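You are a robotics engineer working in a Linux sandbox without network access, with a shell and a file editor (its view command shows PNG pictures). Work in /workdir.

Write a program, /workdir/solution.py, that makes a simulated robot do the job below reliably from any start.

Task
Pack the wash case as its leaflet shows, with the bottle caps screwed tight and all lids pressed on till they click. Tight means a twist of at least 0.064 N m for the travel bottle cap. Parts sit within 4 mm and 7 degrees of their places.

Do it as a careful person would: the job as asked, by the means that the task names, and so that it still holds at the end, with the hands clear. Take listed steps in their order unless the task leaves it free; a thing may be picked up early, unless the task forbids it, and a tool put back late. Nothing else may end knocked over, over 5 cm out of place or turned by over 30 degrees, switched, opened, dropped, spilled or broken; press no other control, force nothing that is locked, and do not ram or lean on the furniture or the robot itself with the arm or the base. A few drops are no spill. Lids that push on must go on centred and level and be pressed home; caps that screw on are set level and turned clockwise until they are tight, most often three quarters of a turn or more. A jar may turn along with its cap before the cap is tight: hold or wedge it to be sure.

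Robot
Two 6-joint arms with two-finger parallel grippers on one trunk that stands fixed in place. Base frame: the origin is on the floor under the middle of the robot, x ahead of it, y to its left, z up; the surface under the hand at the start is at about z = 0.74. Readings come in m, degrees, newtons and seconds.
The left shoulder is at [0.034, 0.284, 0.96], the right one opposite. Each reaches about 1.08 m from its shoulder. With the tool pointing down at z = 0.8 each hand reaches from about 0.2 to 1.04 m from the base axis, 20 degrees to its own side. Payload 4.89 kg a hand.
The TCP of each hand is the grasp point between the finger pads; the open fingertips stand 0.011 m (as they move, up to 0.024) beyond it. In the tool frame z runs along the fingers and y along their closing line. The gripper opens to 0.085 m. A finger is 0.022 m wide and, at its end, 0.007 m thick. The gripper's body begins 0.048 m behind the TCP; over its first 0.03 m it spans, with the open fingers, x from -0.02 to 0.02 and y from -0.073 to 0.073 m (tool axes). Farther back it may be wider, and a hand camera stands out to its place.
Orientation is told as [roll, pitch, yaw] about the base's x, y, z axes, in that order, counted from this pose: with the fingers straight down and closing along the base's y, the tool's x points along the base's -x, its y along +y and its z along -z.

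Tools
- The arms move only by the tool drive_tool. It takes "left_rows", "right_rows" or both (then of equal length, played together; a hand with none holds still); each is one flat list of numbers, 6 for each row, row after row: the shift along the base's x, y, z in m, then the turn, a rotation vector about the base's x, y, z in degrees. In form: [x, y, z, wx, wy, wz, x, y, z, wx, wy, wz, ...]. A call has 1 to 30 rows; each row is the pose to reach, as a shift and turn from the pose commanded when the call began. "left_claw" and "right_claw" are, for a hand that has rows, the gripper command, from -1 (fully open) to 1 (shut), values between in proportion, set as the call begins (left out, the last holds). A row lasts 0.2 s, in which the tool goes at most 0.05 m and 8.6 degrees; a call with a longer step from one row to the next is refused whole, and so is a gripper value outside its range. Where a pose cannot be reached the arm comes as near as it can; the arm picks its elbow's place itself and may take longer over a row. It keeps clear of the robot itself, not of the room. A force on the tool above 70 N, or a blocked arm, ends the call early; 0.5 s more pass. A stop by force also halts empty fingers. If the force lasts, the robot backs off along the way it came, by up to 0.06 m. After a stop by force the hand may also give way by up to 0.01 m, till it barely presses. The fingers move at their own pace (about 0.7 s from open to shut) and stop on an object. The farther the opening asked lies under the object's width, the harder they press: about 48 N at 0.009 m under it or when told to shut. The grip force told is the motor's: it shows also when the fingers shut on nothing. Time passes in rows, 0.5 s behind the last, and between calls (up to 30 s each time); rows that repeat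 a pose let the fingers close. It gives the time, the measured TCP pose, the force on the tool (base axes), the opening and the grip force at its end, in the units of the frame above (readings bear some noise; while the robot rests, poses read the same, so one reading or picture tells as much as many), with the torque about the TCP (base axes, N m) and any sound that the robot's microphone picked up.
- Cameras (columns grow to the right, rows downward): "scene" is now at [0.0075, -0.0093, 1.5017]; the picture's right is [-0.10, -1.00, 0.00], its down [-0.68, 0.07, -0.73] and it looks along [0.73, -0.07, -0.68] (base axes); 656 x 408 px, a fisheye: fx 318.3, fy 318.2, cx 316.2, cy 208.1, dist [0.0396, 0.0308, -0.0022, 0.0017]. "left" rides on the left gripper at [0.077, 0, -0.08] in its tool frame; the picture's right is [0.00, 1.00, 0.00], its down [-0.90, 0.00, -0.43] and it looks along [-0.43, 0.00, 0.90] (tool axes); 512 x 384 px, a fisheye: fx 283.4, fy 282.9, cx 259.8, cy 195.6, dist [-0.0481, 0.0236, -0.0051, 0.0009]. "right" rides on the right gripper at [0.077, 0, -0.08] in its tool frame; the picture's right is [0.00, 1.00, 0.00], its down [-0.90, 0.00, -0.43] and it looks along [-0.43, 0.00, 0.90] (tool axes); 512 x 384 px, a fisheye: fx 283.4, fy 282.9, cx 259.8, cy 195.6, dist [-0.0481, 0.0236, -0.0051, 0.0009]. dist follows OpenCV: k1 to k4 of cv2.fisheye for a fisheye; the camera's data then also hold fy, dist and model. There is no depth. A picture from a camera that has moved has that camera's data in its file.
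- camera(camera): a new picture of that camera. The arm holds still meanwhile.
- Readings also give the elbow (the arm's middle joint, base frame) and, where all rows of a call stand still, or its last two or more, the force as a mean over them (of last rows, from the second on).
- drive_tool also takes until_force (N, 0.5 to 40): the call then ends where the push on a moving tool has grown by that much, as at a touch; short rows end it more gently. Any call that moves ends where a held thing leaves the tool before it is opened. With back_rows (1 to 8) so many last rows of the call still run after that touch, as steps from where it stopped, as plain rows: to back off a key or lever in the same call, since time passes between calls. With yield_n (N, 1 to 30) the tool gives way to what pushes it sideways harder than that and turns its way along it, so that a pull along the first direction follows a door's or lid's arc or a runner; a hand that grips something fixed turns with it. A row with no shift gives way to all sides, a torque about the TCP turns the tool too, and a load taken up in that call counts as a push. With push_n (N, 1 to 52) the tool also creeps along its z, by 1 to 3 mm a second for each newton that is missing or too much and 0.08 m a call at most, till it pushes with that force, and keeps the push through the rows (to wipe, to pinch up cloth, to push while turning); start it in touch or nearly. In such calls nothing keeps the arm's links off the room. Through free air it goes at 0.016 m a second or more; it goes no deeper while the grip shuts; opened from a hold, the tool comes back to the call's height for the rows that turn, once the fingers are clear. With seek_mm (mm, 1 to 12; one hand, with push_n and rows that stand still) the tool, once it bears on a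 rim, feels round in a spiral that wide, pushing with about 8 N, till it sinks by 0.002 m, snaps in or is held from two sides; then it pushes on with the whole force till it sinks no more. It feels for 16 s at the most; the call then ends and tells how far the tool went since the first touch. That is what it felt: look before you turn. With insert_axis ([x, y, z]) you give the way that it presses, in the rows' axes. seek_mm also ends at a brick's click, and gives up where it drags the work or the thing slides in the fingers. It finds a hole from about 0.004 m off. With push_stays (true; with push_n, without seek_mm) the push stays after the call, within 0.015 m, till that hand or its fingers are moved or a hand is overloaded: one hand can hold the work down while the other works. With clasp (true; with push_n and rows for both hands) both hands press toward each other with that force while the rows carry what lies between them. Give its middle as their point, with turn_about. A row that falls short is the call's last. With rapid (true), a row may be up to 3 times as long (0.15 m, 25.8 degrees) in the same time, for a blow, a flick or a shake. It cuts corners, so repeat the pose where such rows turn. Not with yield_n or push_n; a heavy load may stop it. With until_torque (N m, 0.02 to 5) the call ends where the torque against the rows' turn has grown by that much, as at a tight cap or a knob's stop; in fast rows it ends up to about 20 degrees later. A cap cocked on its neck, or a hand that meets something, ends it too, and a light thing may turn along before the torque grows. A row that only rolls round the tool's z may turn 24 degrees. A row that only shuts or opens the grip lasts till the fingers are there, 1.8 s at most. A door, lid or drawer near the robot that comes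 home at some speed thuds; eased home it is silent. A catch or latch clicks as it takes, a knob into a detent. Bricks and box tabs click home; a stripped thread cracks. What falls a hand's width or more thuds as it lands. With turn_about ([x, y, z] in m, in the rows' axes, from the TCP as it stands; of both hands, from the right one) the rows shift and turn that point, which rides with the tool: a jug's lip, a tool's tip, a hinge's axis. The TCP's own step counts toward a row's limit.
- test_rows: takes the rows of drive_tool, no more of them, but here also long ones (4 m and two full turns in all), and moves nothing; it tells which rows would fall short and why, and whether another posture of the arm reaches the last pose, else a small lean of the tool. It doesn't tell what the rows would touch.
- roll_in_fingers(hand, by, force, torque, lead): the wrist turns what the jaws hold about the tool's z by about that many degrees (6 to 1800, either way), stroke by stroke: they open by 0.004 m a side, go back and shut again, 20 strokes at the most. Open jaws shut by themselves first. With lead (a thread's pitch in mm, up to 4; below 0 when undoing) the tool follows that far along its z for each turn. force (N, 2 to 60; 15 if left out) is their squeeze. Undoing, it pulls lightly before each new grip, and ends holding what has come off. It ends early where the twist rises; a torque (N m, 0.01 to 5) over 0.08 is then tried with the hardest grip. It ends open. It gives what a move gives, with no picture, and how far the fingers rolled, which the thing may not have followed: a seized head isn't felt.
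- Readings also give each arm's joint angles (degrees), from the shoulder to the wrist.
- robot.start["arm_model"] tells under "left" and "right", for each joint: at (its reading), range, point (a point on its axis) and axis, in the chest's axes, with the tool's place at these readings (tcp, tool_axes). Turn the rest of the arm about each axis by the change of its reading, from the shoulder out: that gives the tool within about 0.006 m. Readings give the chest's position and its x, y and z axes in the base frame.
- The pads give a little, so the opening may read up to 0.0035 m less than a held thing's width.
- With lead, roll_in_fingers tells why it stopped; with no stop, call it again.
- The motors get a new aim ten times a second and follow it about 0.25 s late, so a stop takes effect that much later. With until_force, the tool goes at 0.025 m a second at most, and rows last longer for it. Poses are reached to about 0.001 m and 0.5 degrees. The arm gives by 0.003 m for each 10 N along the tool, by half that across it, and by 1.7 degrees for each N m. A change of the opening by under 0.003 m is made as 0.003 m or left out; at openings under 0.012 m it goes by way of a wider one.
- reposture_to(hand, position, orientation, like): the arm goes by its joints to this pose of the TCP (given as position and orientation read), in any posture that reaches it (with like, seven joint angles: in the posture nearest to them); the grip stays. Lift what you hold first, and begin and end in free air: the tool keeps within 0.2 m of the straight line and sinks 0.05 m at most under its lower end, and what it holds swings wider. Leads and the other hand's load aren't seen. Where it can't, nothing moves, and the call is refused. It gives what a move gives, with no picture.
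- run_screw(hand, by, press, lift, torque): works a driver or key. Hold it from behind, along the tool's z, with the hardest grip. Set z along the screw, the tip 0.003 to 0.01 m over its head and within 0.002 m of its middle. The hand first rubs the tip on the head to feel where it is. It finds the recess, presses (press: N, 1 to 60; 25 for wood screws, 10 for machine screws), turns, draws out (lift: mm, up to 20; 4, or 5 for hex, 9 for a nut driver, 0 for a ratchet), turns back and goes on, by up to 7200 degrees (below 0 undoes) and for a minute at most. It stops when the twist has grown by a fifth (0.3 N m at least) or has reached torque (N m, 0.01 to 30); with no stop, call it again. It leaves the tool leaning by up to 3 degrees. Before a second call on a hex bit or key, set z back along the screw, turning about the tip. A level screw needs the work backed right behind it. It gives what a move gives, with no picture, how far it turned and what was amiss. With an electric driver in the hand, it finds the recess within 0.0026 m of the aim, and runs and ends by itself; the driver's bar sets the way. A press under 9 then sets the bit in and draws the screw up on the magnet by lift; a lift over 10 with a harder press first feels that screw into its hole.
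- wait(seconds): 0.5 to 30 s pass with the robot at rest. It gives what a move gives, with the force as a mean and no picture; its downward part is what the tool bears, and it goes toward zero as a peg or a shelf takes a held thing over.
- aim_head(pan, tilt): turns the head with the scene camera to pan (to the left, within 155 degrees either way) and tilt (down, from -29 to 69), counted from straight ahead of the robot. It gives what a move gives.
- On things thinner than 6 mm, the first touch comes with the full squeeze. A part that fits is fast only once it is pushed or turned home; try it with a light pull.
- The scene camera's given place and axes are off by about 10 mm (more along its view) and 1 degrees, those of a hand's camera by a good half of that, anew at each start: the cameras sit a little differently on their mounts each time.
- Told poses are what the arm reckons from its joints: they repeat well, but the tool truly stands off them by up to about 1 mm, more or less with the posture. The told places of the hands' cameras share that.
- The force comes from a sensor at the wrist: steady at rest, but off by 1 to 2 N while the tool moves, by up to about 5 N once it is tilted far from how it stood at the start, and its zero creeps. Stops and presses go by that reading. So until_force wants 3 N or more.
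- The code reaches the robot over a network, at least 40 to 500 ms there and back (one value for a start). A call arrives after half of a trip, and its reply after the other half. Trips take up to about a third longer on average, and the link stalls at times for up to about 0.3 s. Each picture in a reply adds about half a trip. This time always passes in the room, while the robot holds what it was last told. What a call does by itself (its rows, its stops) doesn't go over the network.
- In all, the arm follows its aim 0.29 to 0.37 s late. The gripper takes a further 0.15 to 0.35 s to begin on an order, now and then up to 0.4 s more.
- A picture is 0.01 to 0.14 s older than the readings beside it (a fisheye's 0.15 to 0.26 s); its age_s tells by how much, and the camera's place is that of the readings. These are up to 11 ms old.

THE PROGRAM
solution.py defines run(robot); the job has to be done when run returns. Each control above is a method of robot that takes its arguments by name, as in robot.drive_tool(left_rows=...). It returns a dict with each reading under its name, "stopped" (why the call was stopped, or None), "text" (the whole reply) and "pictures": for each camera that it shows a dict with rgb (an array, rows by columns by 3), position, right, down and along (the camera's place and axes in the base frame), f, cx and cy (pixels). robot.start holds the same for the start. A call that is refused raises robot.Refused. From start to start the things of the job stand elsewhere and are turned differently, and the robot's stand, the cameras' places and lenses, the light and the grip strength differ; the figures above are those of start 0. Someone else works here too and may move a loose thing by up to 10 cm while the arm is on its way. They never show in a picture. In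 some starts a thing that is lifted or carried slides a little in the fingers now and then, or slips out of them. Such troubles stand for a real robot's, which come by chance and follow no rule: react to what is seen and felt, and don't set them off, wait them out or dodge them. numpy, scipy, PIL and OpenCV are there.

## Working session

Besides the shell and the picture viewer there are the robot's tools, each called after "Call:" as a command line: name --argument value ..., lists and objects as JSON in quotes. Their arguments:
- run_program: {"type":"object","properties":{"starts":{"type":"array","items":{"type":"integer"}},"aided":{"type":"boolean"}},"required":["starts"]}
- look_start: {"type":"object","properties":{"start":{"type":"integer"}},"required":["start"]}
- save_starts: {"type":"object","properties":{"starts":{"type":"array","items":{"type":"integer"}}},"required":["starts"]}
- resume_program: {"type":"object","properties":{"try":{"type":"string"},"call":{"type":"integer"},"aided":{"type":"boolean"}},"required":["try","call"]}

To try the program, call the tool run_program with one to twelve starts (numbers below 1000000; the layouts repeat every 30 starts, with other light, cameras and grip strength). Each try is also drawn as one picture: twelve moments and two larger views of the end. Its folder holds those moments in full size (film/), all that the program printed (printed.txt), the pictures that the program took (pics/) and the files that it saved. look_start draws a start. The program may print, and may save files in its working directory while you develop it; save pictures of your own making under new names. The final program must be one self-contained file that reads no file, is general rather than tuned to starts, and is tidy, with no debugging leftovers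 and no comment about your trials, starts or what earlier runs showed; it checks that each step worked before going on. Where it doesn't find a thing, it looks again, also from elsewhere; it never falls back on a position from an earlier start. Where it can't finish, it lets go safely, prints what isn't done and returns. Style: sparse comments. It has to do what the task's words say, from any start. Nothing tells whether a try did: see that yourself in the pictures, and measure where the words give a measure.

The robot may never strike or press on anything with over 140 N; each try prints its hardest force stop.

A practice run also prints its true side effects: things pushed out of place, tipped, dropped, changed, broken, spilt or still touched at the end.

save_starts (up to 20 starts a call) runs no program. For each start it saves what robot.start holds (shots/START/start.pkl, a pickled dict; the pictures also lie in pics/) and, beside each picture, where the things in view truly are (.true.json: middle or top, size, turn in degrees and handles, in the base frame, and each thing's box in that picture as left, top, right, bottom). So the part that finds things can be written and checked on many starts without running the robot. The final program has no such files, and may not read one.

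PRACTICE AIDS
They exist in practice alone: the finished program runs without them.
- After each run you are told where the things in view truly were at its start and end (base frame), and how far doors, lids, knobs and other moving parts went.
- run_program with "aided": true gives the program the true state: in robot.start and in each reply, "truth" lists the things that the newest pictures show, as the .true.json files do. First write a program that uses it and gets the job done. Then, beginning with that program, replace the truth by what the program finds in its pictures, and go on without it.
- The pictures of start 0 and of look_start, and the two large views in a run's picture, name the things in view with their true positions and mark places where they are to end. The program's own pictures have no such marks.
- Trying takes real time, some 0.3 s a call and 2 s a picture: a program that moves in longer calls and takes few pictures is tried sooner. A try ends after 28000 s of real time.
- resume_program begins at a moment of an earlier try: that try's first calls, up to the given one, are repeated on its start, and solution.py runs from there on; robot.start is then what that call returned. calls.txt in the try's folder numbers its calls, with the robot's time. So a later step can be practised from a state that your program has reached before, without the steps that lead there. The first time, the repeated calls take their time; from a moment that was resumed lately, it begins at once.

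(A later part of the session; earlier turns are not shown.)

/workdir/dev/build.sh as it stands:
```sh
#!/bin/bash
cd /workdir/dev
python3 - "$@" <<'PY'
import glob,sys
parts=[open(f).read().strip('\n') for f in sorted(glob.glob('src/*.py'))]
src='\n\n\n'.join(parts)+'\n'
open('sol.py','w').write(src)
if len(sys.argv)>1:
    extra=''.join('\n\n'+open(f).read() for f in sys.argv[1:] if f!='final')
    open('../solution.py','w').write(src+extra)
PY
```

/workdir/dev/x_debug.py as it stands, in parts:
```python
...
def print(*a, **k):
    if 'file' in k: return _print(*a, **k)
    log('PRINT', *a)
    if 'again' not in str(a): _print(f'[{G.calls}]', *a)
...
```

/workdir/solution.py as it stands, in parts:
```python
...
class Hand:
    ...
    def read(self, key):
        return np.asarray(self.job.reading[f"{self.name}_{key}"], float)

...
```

```bash
cd /workdir/dev; cat src/60_job.py
```

```text
# ---------------------------------------------------------------- the job

# The twist at which a cap counts as tight, well above the 0.064 N m asked, and the push that holds its bottle.
TIGHT_TWIST, WEDGING_PUSH = 0.095, 20


class Job:
    def __init__(self, robot):
        self.robot, self.reading = robot, robot.start
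        self.sounds = ""
        things = {"wash case": Thing("wash case", CASE)}
        for name, kind, host, seat in PACKING:
            things[name] = Thing(name, kind, things[host], seat)
        self.case, *self.parts = things.values()
        self.world = World(list(things.values()))
        self.hands = [Hand(self, "right"), Hand(self, "left")]

    def note(self, reading):
        self.reading = reading
        self.sounds += "".join(line for line in reading["text"].splitlines() if "heard" in line)

    # ------------------------------------------------------------ looking

    def view_of(self, hand, target, distance, turn=0, slant=0):
        """A picture of the target, in a list that is empty if the hand cannot get there."""
        pose = hand.viewpoint(target, distance, turn, slant)
        if pose is None:
            return []
        hand.other.park()
        try:
            hand.travel(pose)
        except NoWay:
            return []
        return [hand.picture()]

    def survey(self):
        world, pictures = self.world, self.robot.start["pictures"]
        first = [View(pictures["scene"])] + [View(pictures[hand.name], hand) for hand in self.hands]
        for pan in (0, -45, 45, None):
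            world.table = find_table(first)
            if world.table is not None:
                break
            if pan is None:
                raise Trouble("the table is not in sight")
            self.note(self.robot.aim_head(pan=pan, tilt=40))
            first.append(View(self.robot.camera(camera="scene")["pictures"]["scene"]))
        world.leaflet = find_leaflet(first, world.table)
        views = []
        for hand in self.hands:
            views += self.calibrate(hand, first)
            world.table = find_table(views + first[:len(views) < 8], world.table)
        world.leaflet = find_leaflet(views, world.table)
        world.search(views)

    def calibrate(self, hand, first):
        """Finds how the hand's camera sits on its mount, from pictures of the case; gives them."""
        world, case = self.world, self.case
        spots = [(-0.1, 0.3), (0.08, 0.3)] if hand.side > 0 else [(0.03, -0.2), (-0.1, -0.33)]
        for attempt in range(4):
            hand.mount, hand.calibrated = hand.told_mount, False
            far = [view for x, y in spots for view in self.view_of(hand, (world.table @ upright(x, y))[:3, 3], 0.33)]
            guesses = world.candidates(CASE, far if attempt else first + far, 1) or [world.table]
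            near = self.view_of(hand, guesses[0][:3, 3] + CASE.height * UP, 0.31)
            guesses = [guess @ turn for guess in near and world.candidates(CASE, near, 1) for turn in turns(CASE)]
            fits = [world.measure(case, near, np.array([15, 15, 6, 1, 1, 6]), guess, reach=10) for guess in guesses]
            if not any(found.sure for found in fits):
                continue
            pose = max(fits, key=lambda found: found.matched).pose
            pose = upright(*pose[:2, 3], TABLE, yaw_of(pose))
            for turn in (-100, 0, 100):
                near += self.view_of(hand, pose[:3, 3] + CASE.height * UP, 0.21, turn)
            for views, reach in ((near, 24), (near + far, 8)):
                masks = [world.fingers(view) for view in views]
                pose = fit(CASE, pose, views, masks, ROUGHLY, reach=reach, calibrate=True).pose
                hand.calibrated = True
            checks = [world.measure(case, [view], FIXED, pose, reach=2) for view in near]
            if len(near) >= 3 and all(check.sure for check in checks):
                return far + near
        raise Trouble(f"the {hand.name} camera does not find the wash case")

    def hand_for(self, target):
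        return max(self.hands, key=lambda hand: 9 * bool(hand.load) + hand.side * target[1] - 0.15 * hand.parked)

    def lookouts(self):
        return put(self.world.table, np.array([(-0.14, 0.33, 0), (0.1, 0.35, 0), (-0.14, 0, 0),
                                               (-0.14, -0.33, 0), (0.1, -0.33, 0)]))

    def find(self, *wanted):
        """Looks round for things that are missing: the wanted ones, and those not looked for yet."""
        for thing in wanted:
            thing.sought = False
        for _ in self.world.things:
            thing = next((thing for thing in self.world.missing() if not thing.sought), None)
            if thing is None:
                break
            if not thing.fallen:
                self.find_upright(thing)
            if thing.local is None and thing is not self.case:
                thing.fallen = True
                self.find_fallen(thing)
            thing.sought = True
        for thing in wanted:
            if thing.pose is None:
                raise Trouble(f"the {thing.name} is not to be found")

    def find_upright(self, thing):
        spots = [(thing.last_seen, 0.3, 0)] * (thing.last_seen is not None)
        spots += [(target, distance, turn) for distance, turn in ((0.3, 0), (0.25, 110)) for target in self.lookouts()]
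        for target, distance, turn in spots:
            for view in self.view_of(self.hand_for(target), target, distance, turn):
                self.world.observe(view)
            if thing.local is not None:
                return

    def find_fallen(self, part):
        """Looks from several sides for a part that may lie any way round, on the table or on other things."""
        def views_round(target, distance):
            hand = self.hand_for(target)
            return [view for turn, slant in ((-75, 27), (0, 27), (0, 0), (75, 27))
                    for view in self.view_of(hand, target, distance, turn, slant)]

        def points():
            if part.last_seen is not None:
                yield part.last_seen
            for target in [part.last_seen] * (part.last_seen is not None) + list(self.lookouts()):
                yield from self.world.sightings(part.kind, views_round(target, 0.33))

        for point in points():
            views = views_round(point, 0.22)
            if self.world.landed_home(part, views) or self.world.recognise(part, views, point):
                self.world.observe(min(views, key=lambda view: view.pose[2, 2]))
                return

    def look(self, hand, *wanted, within=0.012):
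        """Takes a picture and updates what it shows; a wanted thing must still be about where it was."""
        before = [put(thing.pose, thing.kind.points) for thing in wanted]
        view = hand.picture()
        if hand.load:
            self.follow_slide(hand, view)
        self.world.observe(view, wanted)
        for thing, points in zip(wanted, before):
            sight = unit(points - view.pose[:3, 3])
            if thing.pose is None or norm(np.cross(put(thing.pose, thing.kind.points) - points, sight)).max() > within:
                raise Moved(f"the {thing.name} has moved")
        return view

    def follow_slide(self, hand, view):
        """Keeps track of how the held part sits in the fingers."""
        def share(local):
            return self.world.measure(part, [view], FIXED, hand.pose @ local, reach=2, lenient=True).share

        part = hand.load
        slid = part.imprint.follow(view, part.local)
        if slid is not None:
            part.local = max(part.local, slid, key=share)
        shape = view.cover([put(part.pose, solid.points) for solid in part.kind.seen]) > self.world.fingers(view)
        filled = view.where(part.kind.colour)[shape].sum() > 0.5 * shape.sum()
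        if not part.fallen and not filled and share(part.local) < 0.3:
            part.fallen = True
            raise Moved(f"the {part.name} has shifted in the fingers")

    def refine(self, thing, view):
        """Measures a thing in its place more closely; tells how well it matched."""
        found = self.world.measure(thing, [view], SEATED, reach=4)
        if found.sure and thing.host:
            thing.set(found.update(thing.pose), thing.parent)
        return found

    # ------------------------------------------------------------ carrying

    def homes(self, part):
        return lifted(part.home @ turns(part.kind), (part.seat.loose + 1) * MM)

    def free_spots(self, part, around):
        """Poses on the table, near a point, at which the part is clear of everything, whichever way it lies."""
        world = self.world
        size = max(part.kind.radius, part.kind.height / 2)
        grid = plan_grid(world.table, TABLE_SIZE, 0.025, TABLE).reshape(-1, 3)
        gap = np.minimum(world.room_gap(grid), world.edge_gap(grid) - 0.02)
        for thing in world.standing():
            shadow = put(thing.pose, thing.kind.skin[::3])[:, :2]
            gap = np.minimum(gap, norm(grid[:, None, :2] - shadow).min(1))
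        cost, spots = norm(grid - around) - 2 * np.minimum(gap, 0.1) + np.where(gap > size + 0.025, 0, 9 - gap), []
        while len(spots) < 8 and (cost.min() < 8 or not spots):
            spots.append(grid[cost.argmin()])
            cost[norm(grid - spots[-1]) < 0.06] = np.inf
        return np.array([upright(*spot) @ turn for spot in spots for turn in YAWS[::3]])

    def pick(self, part, hand, grip):
        hold = grip.hold
        hand.other.park()
        low = part.pose @ grip.grasp
        above = highest(part.pose, part.kind.points) + 0.012 - lowest(low, np.vstack(gripper(wide(hold))))
        hand.travel(hand.raised(backed_off(low, above), wide(hold)), wide(hold))
        for height in (above, 0):
            self.look(hand, part)
            low = part.pose @ grip.grasp
            if np.isinf(work_cost(hand, low[None], wide(hold), margin=LEEWAY)[0]):
                raise Moved(f"something stands in the way of the {part.name}")
            start = backed_off(low, above)
            hand.go(lifted(start, hand.aim[2, 3] - start[2, 3]))
            if not hand.go(backed_off(low, height), 0.005, rest=2, until_force=7):
                part.lose()
                raise Trouble(f"the fingers met something beside the {part.name}")
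        pose = part.pose
        self.look(hand, part, within=0.005)
        part.set(pose, part.parent)
        part.last_seen, part.rest = part.middle, grip.rest
        hand.grip((hold.width - part.kind.squeeze) * MM, free=False)
        if not hand.holds(hold) or not self.take_over(hand, part, hold):
            hand.grip(wide(hold))
            part.lose()
            raise Trouble(f"the fingers did not take the {part.name} as meant")

    def take_over(self, hand, part, hold):
        """Measures how the part sits in the shut fingers; tells whether that is about as planned."""
        view = hand.picture()
        closing, across = hand.pose[:3, 1], unit(hand.pose[:3, 0] * (1, 1, 0))
        held = put(part.pose, np.array([[0, 0, (hold.tips + 5) * MM]]))[0]
        part.set(shifted(part.pose, closing * dot(hand.pose[:3, 3] - held, closing)), part.parent)
        found = self.world.measure(part, [view], GRIPPED, reach=5)
        fits = [self.world.measure(part, [view], GRIPPED, shifted(part.pose, off * across), reach=5, lenient=True)
                for off in np.arange(-42, 43, 3) * MM]
        far = [other.matched for other in fits if norm(other.pose[:3, 3] - part.pose[:3, 3]) > 7 * MM]
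        part.doubted = not part.doubted and max(far) > 1.2 * found.matched + 4
        if part.doubted:
            return False
        part.hold = hold
        part.set(found.pose if found.share > 0.4 else part.pose, hand)
        part.imprint = Imprint(part, view, self.world.fingers(view))
        return True

    def set_down(self, hand, spots):
        """Puts the held part on the best of the spots or, if the hand can reach none, on whatever is below."""
        part = hand.load
        goal, cost = best_placing(hand, part, wide(part.hold), part.local, spots @ part.rest, LEEWAY)
        if np.isinf(cost):
            goal, part.fallen = lifted(part.pose, TABLE - lowest(part.pose, part.kind.points)), True
        hand.travel(lifted(goal @ inverse(part.local), part.kind.headroom * MM))
        self.look(hand)
        hand.go(lifted(goal @ inverse(part.local), -0.006), 0.0015, free=False, until_force=5)
        part.fallen |= abs(part.pose[2, 3] - goal[2, 3]) > 5 * MM
        part.set(goal)
        hand.grip(wide(part.hold), free=False)
        hand.rise(rest=2)
        if part.fallen:
            part.lose()
        else:
            self.look(hand)

    def place(self, hand):
        """Sets the held part into its place; where it lands on a rim, tries beside, or with a corner first."""
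        part = hand.load
        seat, centring = part.seat, Centring(part)
        if self.case.pose is None:
            self.find(self.case)
        goal, cost = best_placing(hand, part, ajar(part.hold), part.local, self.homes(part), LEEWAY)
        if np.isinf(cost):
            raise Trouble(f"the {part.name} cannot be put in as it is held")
        turn = upright(yaw=yaw_of(inverse(part.home) @ goal))

        def tool_at(offset):
            return part.home @ turn @ offset @ inverse(part.local)

        def crowding(offsets):
            return self.world.crowding(hand, tool_at(offsets), hand.opening, margin=LEEWAY).sum()

        straight = np.array([upright(z=height * MM) for height in (seat.rim + 2.5, seat.rim - 3.5, seat.loose - 6.5)])
        hand.travel(tool_at(lifted(straight[0], (part.kind.headroom - 2) * MM)))
        corners = sorted((way for way in corner_ways(part) if np.isfinite(crowding(way[:-1]))), key=crowding)
        for attempt in range(12):
            self.refine(part.host, self.look(hand, self.case))
            if corners and attempt % 3:
                corners.append(corners.pop(0))
                self.lower(hand, tool_at(corners[-1]))
            else:
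                felt = self.lower(hand, shifted(tool_at(straight), centring.best))
                centring.blocked(felt, part.home[2, 3] + seat.rim * MM - hand.pose[2, 3],
                                 part.pose[:3, 3] - hand.pose[:3, 3])
            height = (part.pose[2, 3] - part.home[2, 3]) / MM
            if not seat.loose - 5 < height < seat.rim + 6:
                break
            if height < seat.loose + 2.2:
                part.set(part.set_in @ turn, part.host)
                hand.grip(ajar(part.hold), free=False)
                return
            hand.go(lifted(hand.aim, 0.016), 0.005, rest=1)
        raise Trouble(f"the {part.name} does not go in")

    def lower(self, hand, way):
        """Takes the held part past a rim and, if nothing bears it there, on down; gives what it felt at the rim."""
        entry, *passing, bottom = way
        hand.go(lifted(entry, max(hand.aim[2, 3] - entry[2, 3], 6 * MM)))
        if not hand.go(lifted(entry, 1.5 * MM), 0.005, rest=2, until_force=6):
            return np.zeros(6)
        hand.go(entry, rest=1)
        free = hand.wrench
        for pose in passing:
            hand.go(pose, 0.0015, rest=3, free=False)
        felt = hand.wrench - free
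        if felt[2] < 3.5:
            hand.go(bottom, 0.0015, rest=1, free=False, until_force=5)
        return felt

    def fetch(self, part):
        """Takes a part in the hand and grip with which it can be put into its place."""
        plan = None if part.fallen else plan_transfer(self.hands, part, self.homes(part), ajar)
        if plan is None:
            self.stage(part)
        hand, grip = plan
        # In the hand the part will hide its place, so that is measured first, from where the hand will be.
        goal, _ = best_placing(hand, part, ajar(grip.hold), inverse(grip.grasp), self.homes(part))
        hand.other.park()
        hand.travel(hand.raised(goal @ grip.grasp, wide(grip.hold)), wide(grip.hold))
        self.refine(part.host, self.look(hand, self.case, part))
        self.pick(part, hand, grip)

    def bring(self, part):
        if part.fallen and part.parent in self.hands:
            self.set_down(part.parent, self.free_spots(part, part.last_seen))
            raise Moved(f"the {part.name} is to be gripped anew")
        if part.parent not in self.hands:
            self.fetch(part)
        hand = part.parent
        try:
            self.place(hand)
        except Trouble as trouble:
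            if hand.load and not isinstance(trouble, Moved):
                self.set_down(hand, self.free_spots(part, part.last_seen))
            raise
        hand.rise(rest=2)
        if not (self.refine(part, self.look(hand, self.case)).sure
                or any(self.refine(part, view).sure for view in self.view_of(hand, part.middle, 0.2, 40))):
            part.lose()
            raise Trouble(f"the {part.name} is not in its place")

    def stage(self, part):
        """Puts a part where both hands reach it well, and a fallen one nearer to upright, to be taken from there."""
        spots = self.free_spots(part, (self.world.table @ upright(-0.18, -0.1 if part.middle[1] < 0 else 0.15))[:3, 3])
        plan = plan_transfer(self.hands, part, spots, wide)
        if plan is None:
            part.lose()
            raise Trouble(f"the {part.name} cannot be gripped where it is")
        self.pick(part, *plan)
        self.set_down(plan[0], spots)
        raise Moved(f"the {part.name} is to be gripped anew")

    # ------------------------------------------------------------ fastening

    def screw(self, cap):
        """Turns the cap stroke by stroke, pressing down to wedge the bottle, till the twist stops it twice."""
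        plan = plan_stroke(self.hands, cap)
        if plan is None:
            raise Trouble(f"no hand can turn the {cap.name}")
        hand, grip, span = plan
        hold = CAP.holds[0]
        hand.other.park()
        hand.travel(hand.raised(cap.pose @ grip, wide(hold)), wide(hold))
        if not (self.refine(cap, self.look(hand, self.case)).sure
                and hand.go(cap.pose @ grip, 0.005, rest=2, until_force=7)):
            cap.lose()
            raise Trouble(f"the {cap.name} does not sit level on its neck")

        def turning(by):
            held = inverse(cap.pose) @ hand.aim
            return [cap.pose @ upright(yaw=-angle) @ held for angle in np.linspace(0, by, int(abs(by) / 8) + 2)[1:]]

        turned = stops = 0
        while turned < 1100:
            hand.grip(0.0, free=False)
            if not hand.holds(hold):
                hand.grip(wide(hold))
                cap.lose()
                raise Trouble(f"the fingers missed the {cap.name}")
            first, angle = hand.pose, 0
            while angle < span - 15 and stops < 2:
                hand.push(WEDGING_PUSH)
                stops += not hand.push(WEDGING_PUSH, turning(span - angle), until_torque=TIGHT_TWIST)
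                angle = (10 - yaw_of(hand.pose @ inverse(first))) % 360 - 10
            turned += angle
            hand.push(1)
            cap.set(lifted(cap.pose, hand.pose[2, 3] - first[2, 3]), cap.parent)
            hand.grip(ajar(hold) + 4 * MM)
            if stops == 2:
                if cap.pose[2, 3] > cap.home[2, 3] + 2.2 * MM:
                    cap.lose()
                    raise Trouble(f"the {cap.name} binds before it is down")
                cap.set(cap.home, cap.parent)
                return
            hand.drive(turning(-angle))
            hand.go(cap.pose @ grip, rest=2)
        raise Trouble(f"the {cap.name} does not get tight")

    def press(self, lid):
        """Presses the lid's middle with the shut fingers, harder each time, till it clicks."""
        plan = plan_press(self.hands, lid)
        if plan is None:
            raise Trouble(f"no hand can press the {lid.name}")
        hand, touch = plan
        hand.other.park()
        hand.travel(hand.raised(lid.pose @ touch, 0.0), 0.0)
        self.look(hand, self.case)
        if hand.go(lifted(lid.pose @ touch, 0.006), 0.005, until_force=6):
            hand.go(lifted(lid.pose @ touch, -0.006), 0.0015, free=False, until_force=5)
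        height = hand.pose[2, 3] - (lid.pose @ touch)[2, 3]
        for force in (20, 32, 43, 52, 52):
            if "snap" not in self.sounds and height < 3.5 * MM:
                hand.push(force)
                height = hand.pose[2, 3] - (lid.pose @ touch)[2, 3]
        hand.go(lifted(hand.aim, 0.035), 0.01)
        if "snap" not in self.sounds or height > 2.5 * MM:
            print(f"the {lid.name} does not click home; taking it off again")
            lid.set(lifted(lid.pose, max(height, 0)), lid.host)
            self.stage(lid)
        lid.set(lifted(lid.pose, lid.home[2, 3] - lid.pose[2, 3]), lid.host)

    # ------------------------------------------------------------ the whole

    def pack(self, part):
        """Brings and fastens a part, starting over after any trouble that has not come up too often yet."""
        troubles = []
        while not part.done:
            try:
                if part.parent not in self.hands:
                    self.find(self.case, part)
                if part.fallen or part.parent is not part.host:
                    self.sounds = ""
                    self.bring(part)
                if part.seat.fasten:
                    (self.screw if part.seat.fasten == "screw" else self.press)(part)
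                    part.recentre()
                part.done = True
            except (Trouble, self.robot.Refused) as trouble:
                troubles.append(str(trouble))
                if troubles.count(troubles[-1]) > 5 or len(troubles) > 20:
                    raise
                print(f"{trouble}; trying again")

    def finish(self):
        """Puts down whatever is still held, and takes the hands out of the way."""
        for hand in sorted(self.hands, key=lambda hand: hand.parked):
            try:
                if hand.load:
                    self.set_down(hand, self.free_spots(hand.load, hand.load.last_seen))
                elif hand.opening > 5 * MM and hand.read("grasp_force") > 6:
                    hand.grip(hand.opening + 8 * MM)
                hand.park()
            except (Trouble, self.robot.Refused) as trouble:
                print(trouble)


def corner_ways(part):
    """For each corner of an oblong part, its poses against its place as it goes in with that corner first.

    The corner dips past the rim with room to spare and is drawn up against it; then the part is levelled.
    """
    seat, half = part.seat, part.kind.points[:, :2].max(0)
    spare = 1 if seat.fasten else -1
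    steps = ((seat.rim + 2.5, 2.5, 4.5), (seat.rim - 2.5, 2.5, 4.5), (seat.rim - 2.5, -1.3, 4.5),
             (seat.rim - 3.5, -1.3, 0), (seat.loose - 3.5, -0.9, 0))
    for signs in np.array([(1, 1), (-1, -1), (1, -1), (-1, 1)] * part.kind.oblong):
        corner, tip = np.r_[signs * half, 0], np.degrees(np.cross(UP, np.r_[signs / (2 * half), 0]))
        yield np.array([frame(corner + MM * np.r_[signs * spare * out, height], MM * rise * tip) @ frame(-corner)
                        for height, out, rise in steps])


class Centring:
    """Where a part's place is likeliest to be, against where it was seen, given the tries that met a rim."""

    def __init__(self, part):
        steps = np.arange(-3, 3.1, 0.25) * MM
        self.offsets = np.stack(np.meshgrid(steps, steps, [0.0]), -1).reshape(-1, 3)
        self.belief = (1 + (norm(self.offsets) / (0.8 * MM)) ** 2) ** -2.0
        self.covers = bool(part.seat.fasten)

    @property
    def best(self):
        return self.offsets[self.belief.argmax()]

    def blocked(self, wrench, rim_height, foot):
        force, torque = wrench[:3], wrench[3:]
        away = self.offsets - self.best
        self.belief *= 1 - 0.92 * np.exp(-(norm(away) / (0.75 * MM)) ** 4)
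        if force[2] > 3:
            contact = (np.array([-torque[1], torque[0]]) + rim_height * force[:2]) / force[2] - foot[:2]
            towards = contact / max(norm(contact), 0.012) * (1 if self.covers else -1)
            self.belief *= 1 + 0.75 * unit(away[:, :2]) @ towards


def run(robot):
    job = Job(robot)
    try:
        job.survey()
        for part in job.parts:
            job.pack(part)
    except (Trouble, robot.Refused) as trouble:
        print(f"Stopped: {trouble}.")
    if job.world.leaflet is not None:
        job.finish()
    left = [part.name for part in job.parts if not part.done]
    print("Not done: " + ", ".join(left) + "." if left else "The wash case is packed and shut.")
```

```bash
cd /workdir/dev; ./build.sh x_debug.py; python3 -c "import ast;ast.parse(open('/workdir/solution.py').read());print('ok')"; cat x_debug.py; cat ev.sh; cat lg.sh; df -h /workdir | tail -1
```

```text
ok
# ================= debug wrappers (not part of the final program)
import os, pickle, time, traceback, copy, json
np.set_printoptions(precision=2, suppress=True, linewidth=220)
CFG = json.load(open('/workdir/dev/cfg.json')) if os.path.exists('/workdir/dev/cfg.json') else {}
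LOG = open('log.txt', 'w')
class G: job = None; calls = 0; truth = {}; pics = 0; last_truth = None
def log(*a):
    t = G.job.reading['time_s'] if G.job else 0
    print(f'[{G.calls:4d} {t:6.1f}]', *a, file=LOG, flush=True)
_print = print
def print(*a, **k):
    if 'file' in k: return _print(*a, **k)
    log('PRINT', *a)
    if 'again' not in str(a): _print(f'[{G.calls}]', *a)
class Spy:
    def __init__(s, r): s.r = r; s.start = r.start; s.Refused = r.Refused
    def __getattr__(s, name):
        f = getattr(s.r, name)
        def call(**k):
            try: out = f(**k)
            except s.Refused as e:
                G.calls += 1; log('REFUSED', name, e); raise
            G.calls += 1
            if name == 'camera':
                G.last_pic = out['pictures'][k['camera']]; G.last_truth = out.get('truth')
            elif name == 'drive_tool':
                h = 'left' if 'left_rows' in k else 'right'
                R = np.reshape(k[h + '_rows'], (-1, 6))
                o = {a: b for a, b in k.items() if 'rows' not in a and a != 'insert_axis'}
                heard = [l for l in out['text'].splitlines() if 'heard' in l or 'short' in l or 'slid' in l or 'left the' in l]
                log(f"  {h[0]} n{len(R)} d{R[-1][:3]*1e3} w{R[-1][3:]}", ' '.join(f'{a[-6:]}={b:.3g}' for a, b in o.items()),
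                    '-> p', np.round(np.array(out[h + '_position']) * 1e3, 1), 'o', np.array(out[h + '_orientation']), 'F', np.array(out[h + '_contact_force']),
                    'T', np.round(out[h + '_ft_torque'], 3).tolist(), f"g{out[h+'_grip_width']*1e3:.1f}/{out[h+'_grasp_force']:.0f}", out['stopped'] or '', *heard)
            return out
        return call
def tname(t):
    n = t.name
    if n.endswith("cap"): return 'travel bottle cap'
    if n.endswith("pot's lid"): return 'cream pot lid'
    return {'soap': 'guest soap', 'soap dish': 'travel soap dish'}.get(n, n)
def terr(t):
    if t.pose is None or not G.last_truth: return None
    c = put(t.pose, UP[None] * t.kind.height / 2)[0]
    T = [u for u in G.last_truth if u['name'] == tname(t) and 'centre' in u]
    if not T: return None
    u = min(T, key=lambda u: norm(np.array(u['centre']) - c))
    e = (c - u['centre']) * 1e3
    if norm(e) > 60 and t.kind.colour == 'white': return None
    return np.r_[e, (yaw_of(t.pose) - u.get('yaw', 0) + 90) % 180 - 90] if t.kind.oblong else e
def state(job):
    idx = lambda p: None if p is None else ('hand', job.hands.index(p)) if isinstance(p, Hand) else ('thing', job.world.things.index(p))
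    return dict(things=[dict({k: v for k, v in vars(t).items() if k not in ('kind', 'host', 'seat', 'parent', 'hold', 'imprint')}, imprint=t.imprint and vars(t.imprint) if isinstance(t.parent, Hand) else None, parent=idx(t.parent),
                             hold=None if t.hold is None else t.kind.holds.index(t.hold)) for t in job.world.things],
                hands=[{k: v for k, v in vars(h).items() if k != 'job'} for h in job.hands],
                world={k: v for k, v in vars(job.world).items() if k not in ('things', 'case')}, sounds=job.sounds,
                reading={k: v for k, v in job.reading.items() if k not in ('pictures', 'arm_model')})
def restore(job, s):
    s = copy.deepcopy(s)
    for t, d in zip(job.world.things, s['things']):
        p = d.pop('parent'); h = d.pop('hold'); im = d.pop('imprint', None); vars(t).update(d)
        if im: t.imprint = Imprint.__new__(Imprint); vars(t.imprint).update(im)
        t.parent = None if p is None else (job.hands if p[0] == 'hand' else job.world.things)[p[1]]
        t.hold = None if h is None else t.kind.holds[h]
    for h, d in zip(job.hands, s['hands']): vars(h).update(d)
    vars(job.world).update(s['world']); job.sounds = s['sounds']; job.reading = s['reading']
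def wrap_method(cls, name, before=None, after=None):
    f = getattr(cls, name)
    def g(self, *a, **k):
        if before: before(self, *a, **k)
        r = f(self, *a, **k)
        if after: after(self, r, *a, **k)
        return r
    setattr(cls, name, g)
def keep_picture(hand, view):
    pic = dict(G.last_pic); pic['rgb'] = np.asarray(pic['rgb'], np.uint8)
    os.makedirs('v', exist_ok=True)
    pickle.dump(dict(pic=pic, hand=hand.name, state=state(hand.job), truth=G.last_truth), open(f'v/{G.calls:04d}.pkl', 'wb'))
    log('picture', hand.name)
wrap_method(Hand, 'picture', after=keep_picture)
def after_observe(w, r, view, wanted=()):
    s = []
    for t in w.things:
        e = terr(t)
        if t.local is None: s.append(f'{t.name}:LOST')
        elif e is not None and (norm(e[:3]) > 2.5 or isinstance(t.parent, Hand) or t.kind is CASE): s.append(f'{t.name}:{e}')
    log('   errs', ' '.join(s))
wrap_method(World, 'observe', after=after_observe)
def after_measure(w, r, thing, views, give, guess=None, **k):
    if guess is None and k.get('reach') != 14 and (thing.parent is not None or not r.sure or thing.kind is CASE):
        d = inverse(thing.pose) @ r.pose
        if r.shown: log(f'   fit {thing.name} give{give[0]} {r.matched}/{r.shown}={r.share:.2f} move', (r.pose[:3, 3] - thing.pose[:3, 3]) * 1e3, turn_between(thing.pose, r.pose))
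wrap_method(World, 'measure', after=after_measure)
for _n in ('pick', 'place', 'screw', 'press', 'set_down', 'stage', 'find', 'calibrate', 'finish', 'find_fallen'):
    if hasattr(Job, _n):
        def _b(self, *a, _n=_n, **k):
            log('==', _n, *[getattr(x, 'name', '') or (f'{x.hold} lean {180 - lean_of(x.grasp):.0f} rest {lean_of(x.rest):.0f} cost {x.cost:.1f}' if isinstance(x, Grip) else '') for x in a])
        wrap_method(Job, _n, before=_b)
def after_lower(job, r, hand, way):
    p = hand.load
    log(f'   LOWER {p.name} {"corner" if len(way) > 3 else "straight"} felt', r[:3], 'height', round((p.pose[2, 3] - p.home[2, 3]) * 1e3 - p.seat.loose, 1))
wrap_method(Job, 'lower', after=after_lower)
def after_follow(im, r, view, local):
    if r is not None: log('   SLID?', (r[:3, 3] - local[:3, 3]) * 1e3, turn_between(local, r))
wrap_method(Imprint, 'follow', after=after_follow)
def after_recognise(w, r, part, views, point):
    T = [u for u in G.last_truth or [] if u['name'] == tname(part)]
    u = min(T, key=lambda u: norm(np.array(u['centre']) - point)) if T else {}
    log('   RECOGNISE', part.name, r, point, 'views', len(views), '' if not r else f'lean {lean_of(part.pose):.0f} err {terr(part)} parent {part.parent is not None}', 'truth', u.get('centre'), u.get('tilt'))
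wrap_method(World, 'recognise', after=after_recognise)
wrap_method(World, 'landed_home', after=lambda w, r, part, views: r and log('   RECOGNISE', part.name, 'HOME', terr(part)))
def before_pack(job, part):
    log('######## pack', part.name, 'cpu', round(time.process_time()))
    pickle.dump(state(job), open(f'state{G.calls}.pkl', 'wb'))
    if CFG.get('until') == part.name: raise Trouble('debug stop')
wrap_method(Job, 'pack', before=before_pack)
_init = Job.__init__
def init(self, robot):
    if CFG.get('resume'): robot.start = dict(robot.start, pictures={k: dict(position=[0,0,0],right=[1,0,0],down=[0,1,0],along=[0,0,1]) for k in ('left','right')})
    _init(self, robot); G.job = self
Job.__init__ = init
if CFG.get('resume'):
    def survey(job):
        restore(job, pickle.load(open(CFG['resume'], 'rb')))
        G.calls = int(CFG['resume'].split('state')[-1][:-4])
    Job.survey = survey
    _pack = Job.pack
    Job.pack = lambda job, part: None if part.done else _pack(job, part)
G.rel = {}
def cap_rel(truth, name):
    b = [u for u in truth if u['name'] == name]; caps = [u for u in truth if u['name'] == 'travel bottle cap']
    if not b or not caps: return None
    c = min(caps, key=lambda u: norm(np.array(u['centre'][:2]) - b[0]['centre'][:2]))
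    return c['yaw'] - b[0]['yaw'] if norm(np.array(c['centre'][:2]) - b[0]['centre'][:2]) < 0.01 else None
def before_screw(job, cap):
    if G.last_truth: G.rel[cap.host.name] = cap_rel(G.last_truth, cap.host.name)
wrap_method(Job, 'screw', before=before_screw)
def verdict(robot):
    truth = robot.camera(camera='scene').get('truth')
    if not truth: return ''
    pickle.dump(truth, open('end_truth.pkl', 'wb'))
    c = [u for u in truth if u['name'] == 'wash case']
    if not c: return 'case unseen'
    poses = {'wash case': upright(*c[0]['centre'][:2], TABLE, c[0]['yaw'])}; bad = []
    for t in G.job.parts:
        poses[t.name] = poses[t.host.name] @ frame(MM * np.array([t.seat.x, t.seat.y, t.seat.z]))
        want = put(poses[t.name], UP[None] * t.kind.height / 2)[0]
        T = [u for u in truth if u['name'] == tname(t)]
        if not T: bad.append(t.name + ':unseen'); continue
        e = min(((np.array(u['centre']) - want) * 1e3 for u in T), key=norm)
        if norm(e[:2]) > 2.8 or abs(e[2]) > 0.75: bad.append(f'{t.name}:{np.round(e, 1)}')
    caps = [None if r is None or cap_rel(truth, n) is None else int((r - cap_rel(truth, n)) % 360 + 360) for n, r in G.rel.items()]
    return f"VERDICT {'BAD ' + ' '.join(bad[:4]) if bad else 'ok'} caps {caps}"
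_run = run
def run(robot):
    try: _run(Spy(robot))
    except Exception:
        log(traceback.format_exc()); raise
    v = verdict(robot); log(v)
    _print('time', G.job.reading['time_s'], 'calls', G.calls, 'cpu', round(time.process_time()), v)
#!/bin/bash
# ev.sh RUN : events
for d in $(ls -d /workdir/runs/$1 /workdir/runs/$1_* 2>/dev/null); do echo "--- $(basename $d)"
grep 'DROP\|RECOG\|PRINT\|VERDICT\|Traceback\|Error\|SLID\|== pick.*rest [19]\|== pick.*lean [5-9][0-9]\|stopped.*70' $d/log.txt | grep -v 'gripped anew' | sed 's/^\[ *\([0-9]*\) *[0-9.]*\] */\1 /; s/  */ /g; s/Hold(width=\([0-9.]*\), tips=\([0-9.]*\)[^)]*)/\1,\2/; s/; trying again//; s/RECOGNISE [a-z'"'"' ]* \(True\|False\) \[[^]]*\] views/R \1/; s/truth \[[^]]*\]/t/; s/parent //; s/PRINT the //; s/== pick [a-z'"'"' ]* \(left\|right\)/pick \1/' | grep -v 'slipped out' | grep -v "R True 4 lean 0 .* False t 0$" | cut -c1-110 | awk '{printf "%s | ", $0} END {print ""}' | sed 's/| \([0-9]* DROP\)/\n\1/g'
done
#!/bin/bash
# lg.sh RUN FROM TO : compact log between call numbers
d=$(ls -d /workdir/runs/$1 /workdir/runs/$1* 2>/dev/null| head -1)
awk -v a=$2 -v b=$3 '{n=substr($0,2,4)+0; if(n>=a&&n<=b)print}' $d/log.txt | grep -v 'picture \|== find' | sed 's/stopped in row \([0-9]*\) ([a-z]* hand): \(.\{22\}\).*/STOP\1 \2/; s/push_n=/P/; s/t_claw=/c/; s/_force=/uf/; s/torque=/ut/; s/  */ /g; s/\[ /[/g; s/ \]/]/g; s/^\[\([0-9]*\) [0-9.]*\]/\1/' | grep -v "${4:-zzzz}" | cut -c1-200
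/dev/vda        252G   15G   67G  19% /
```

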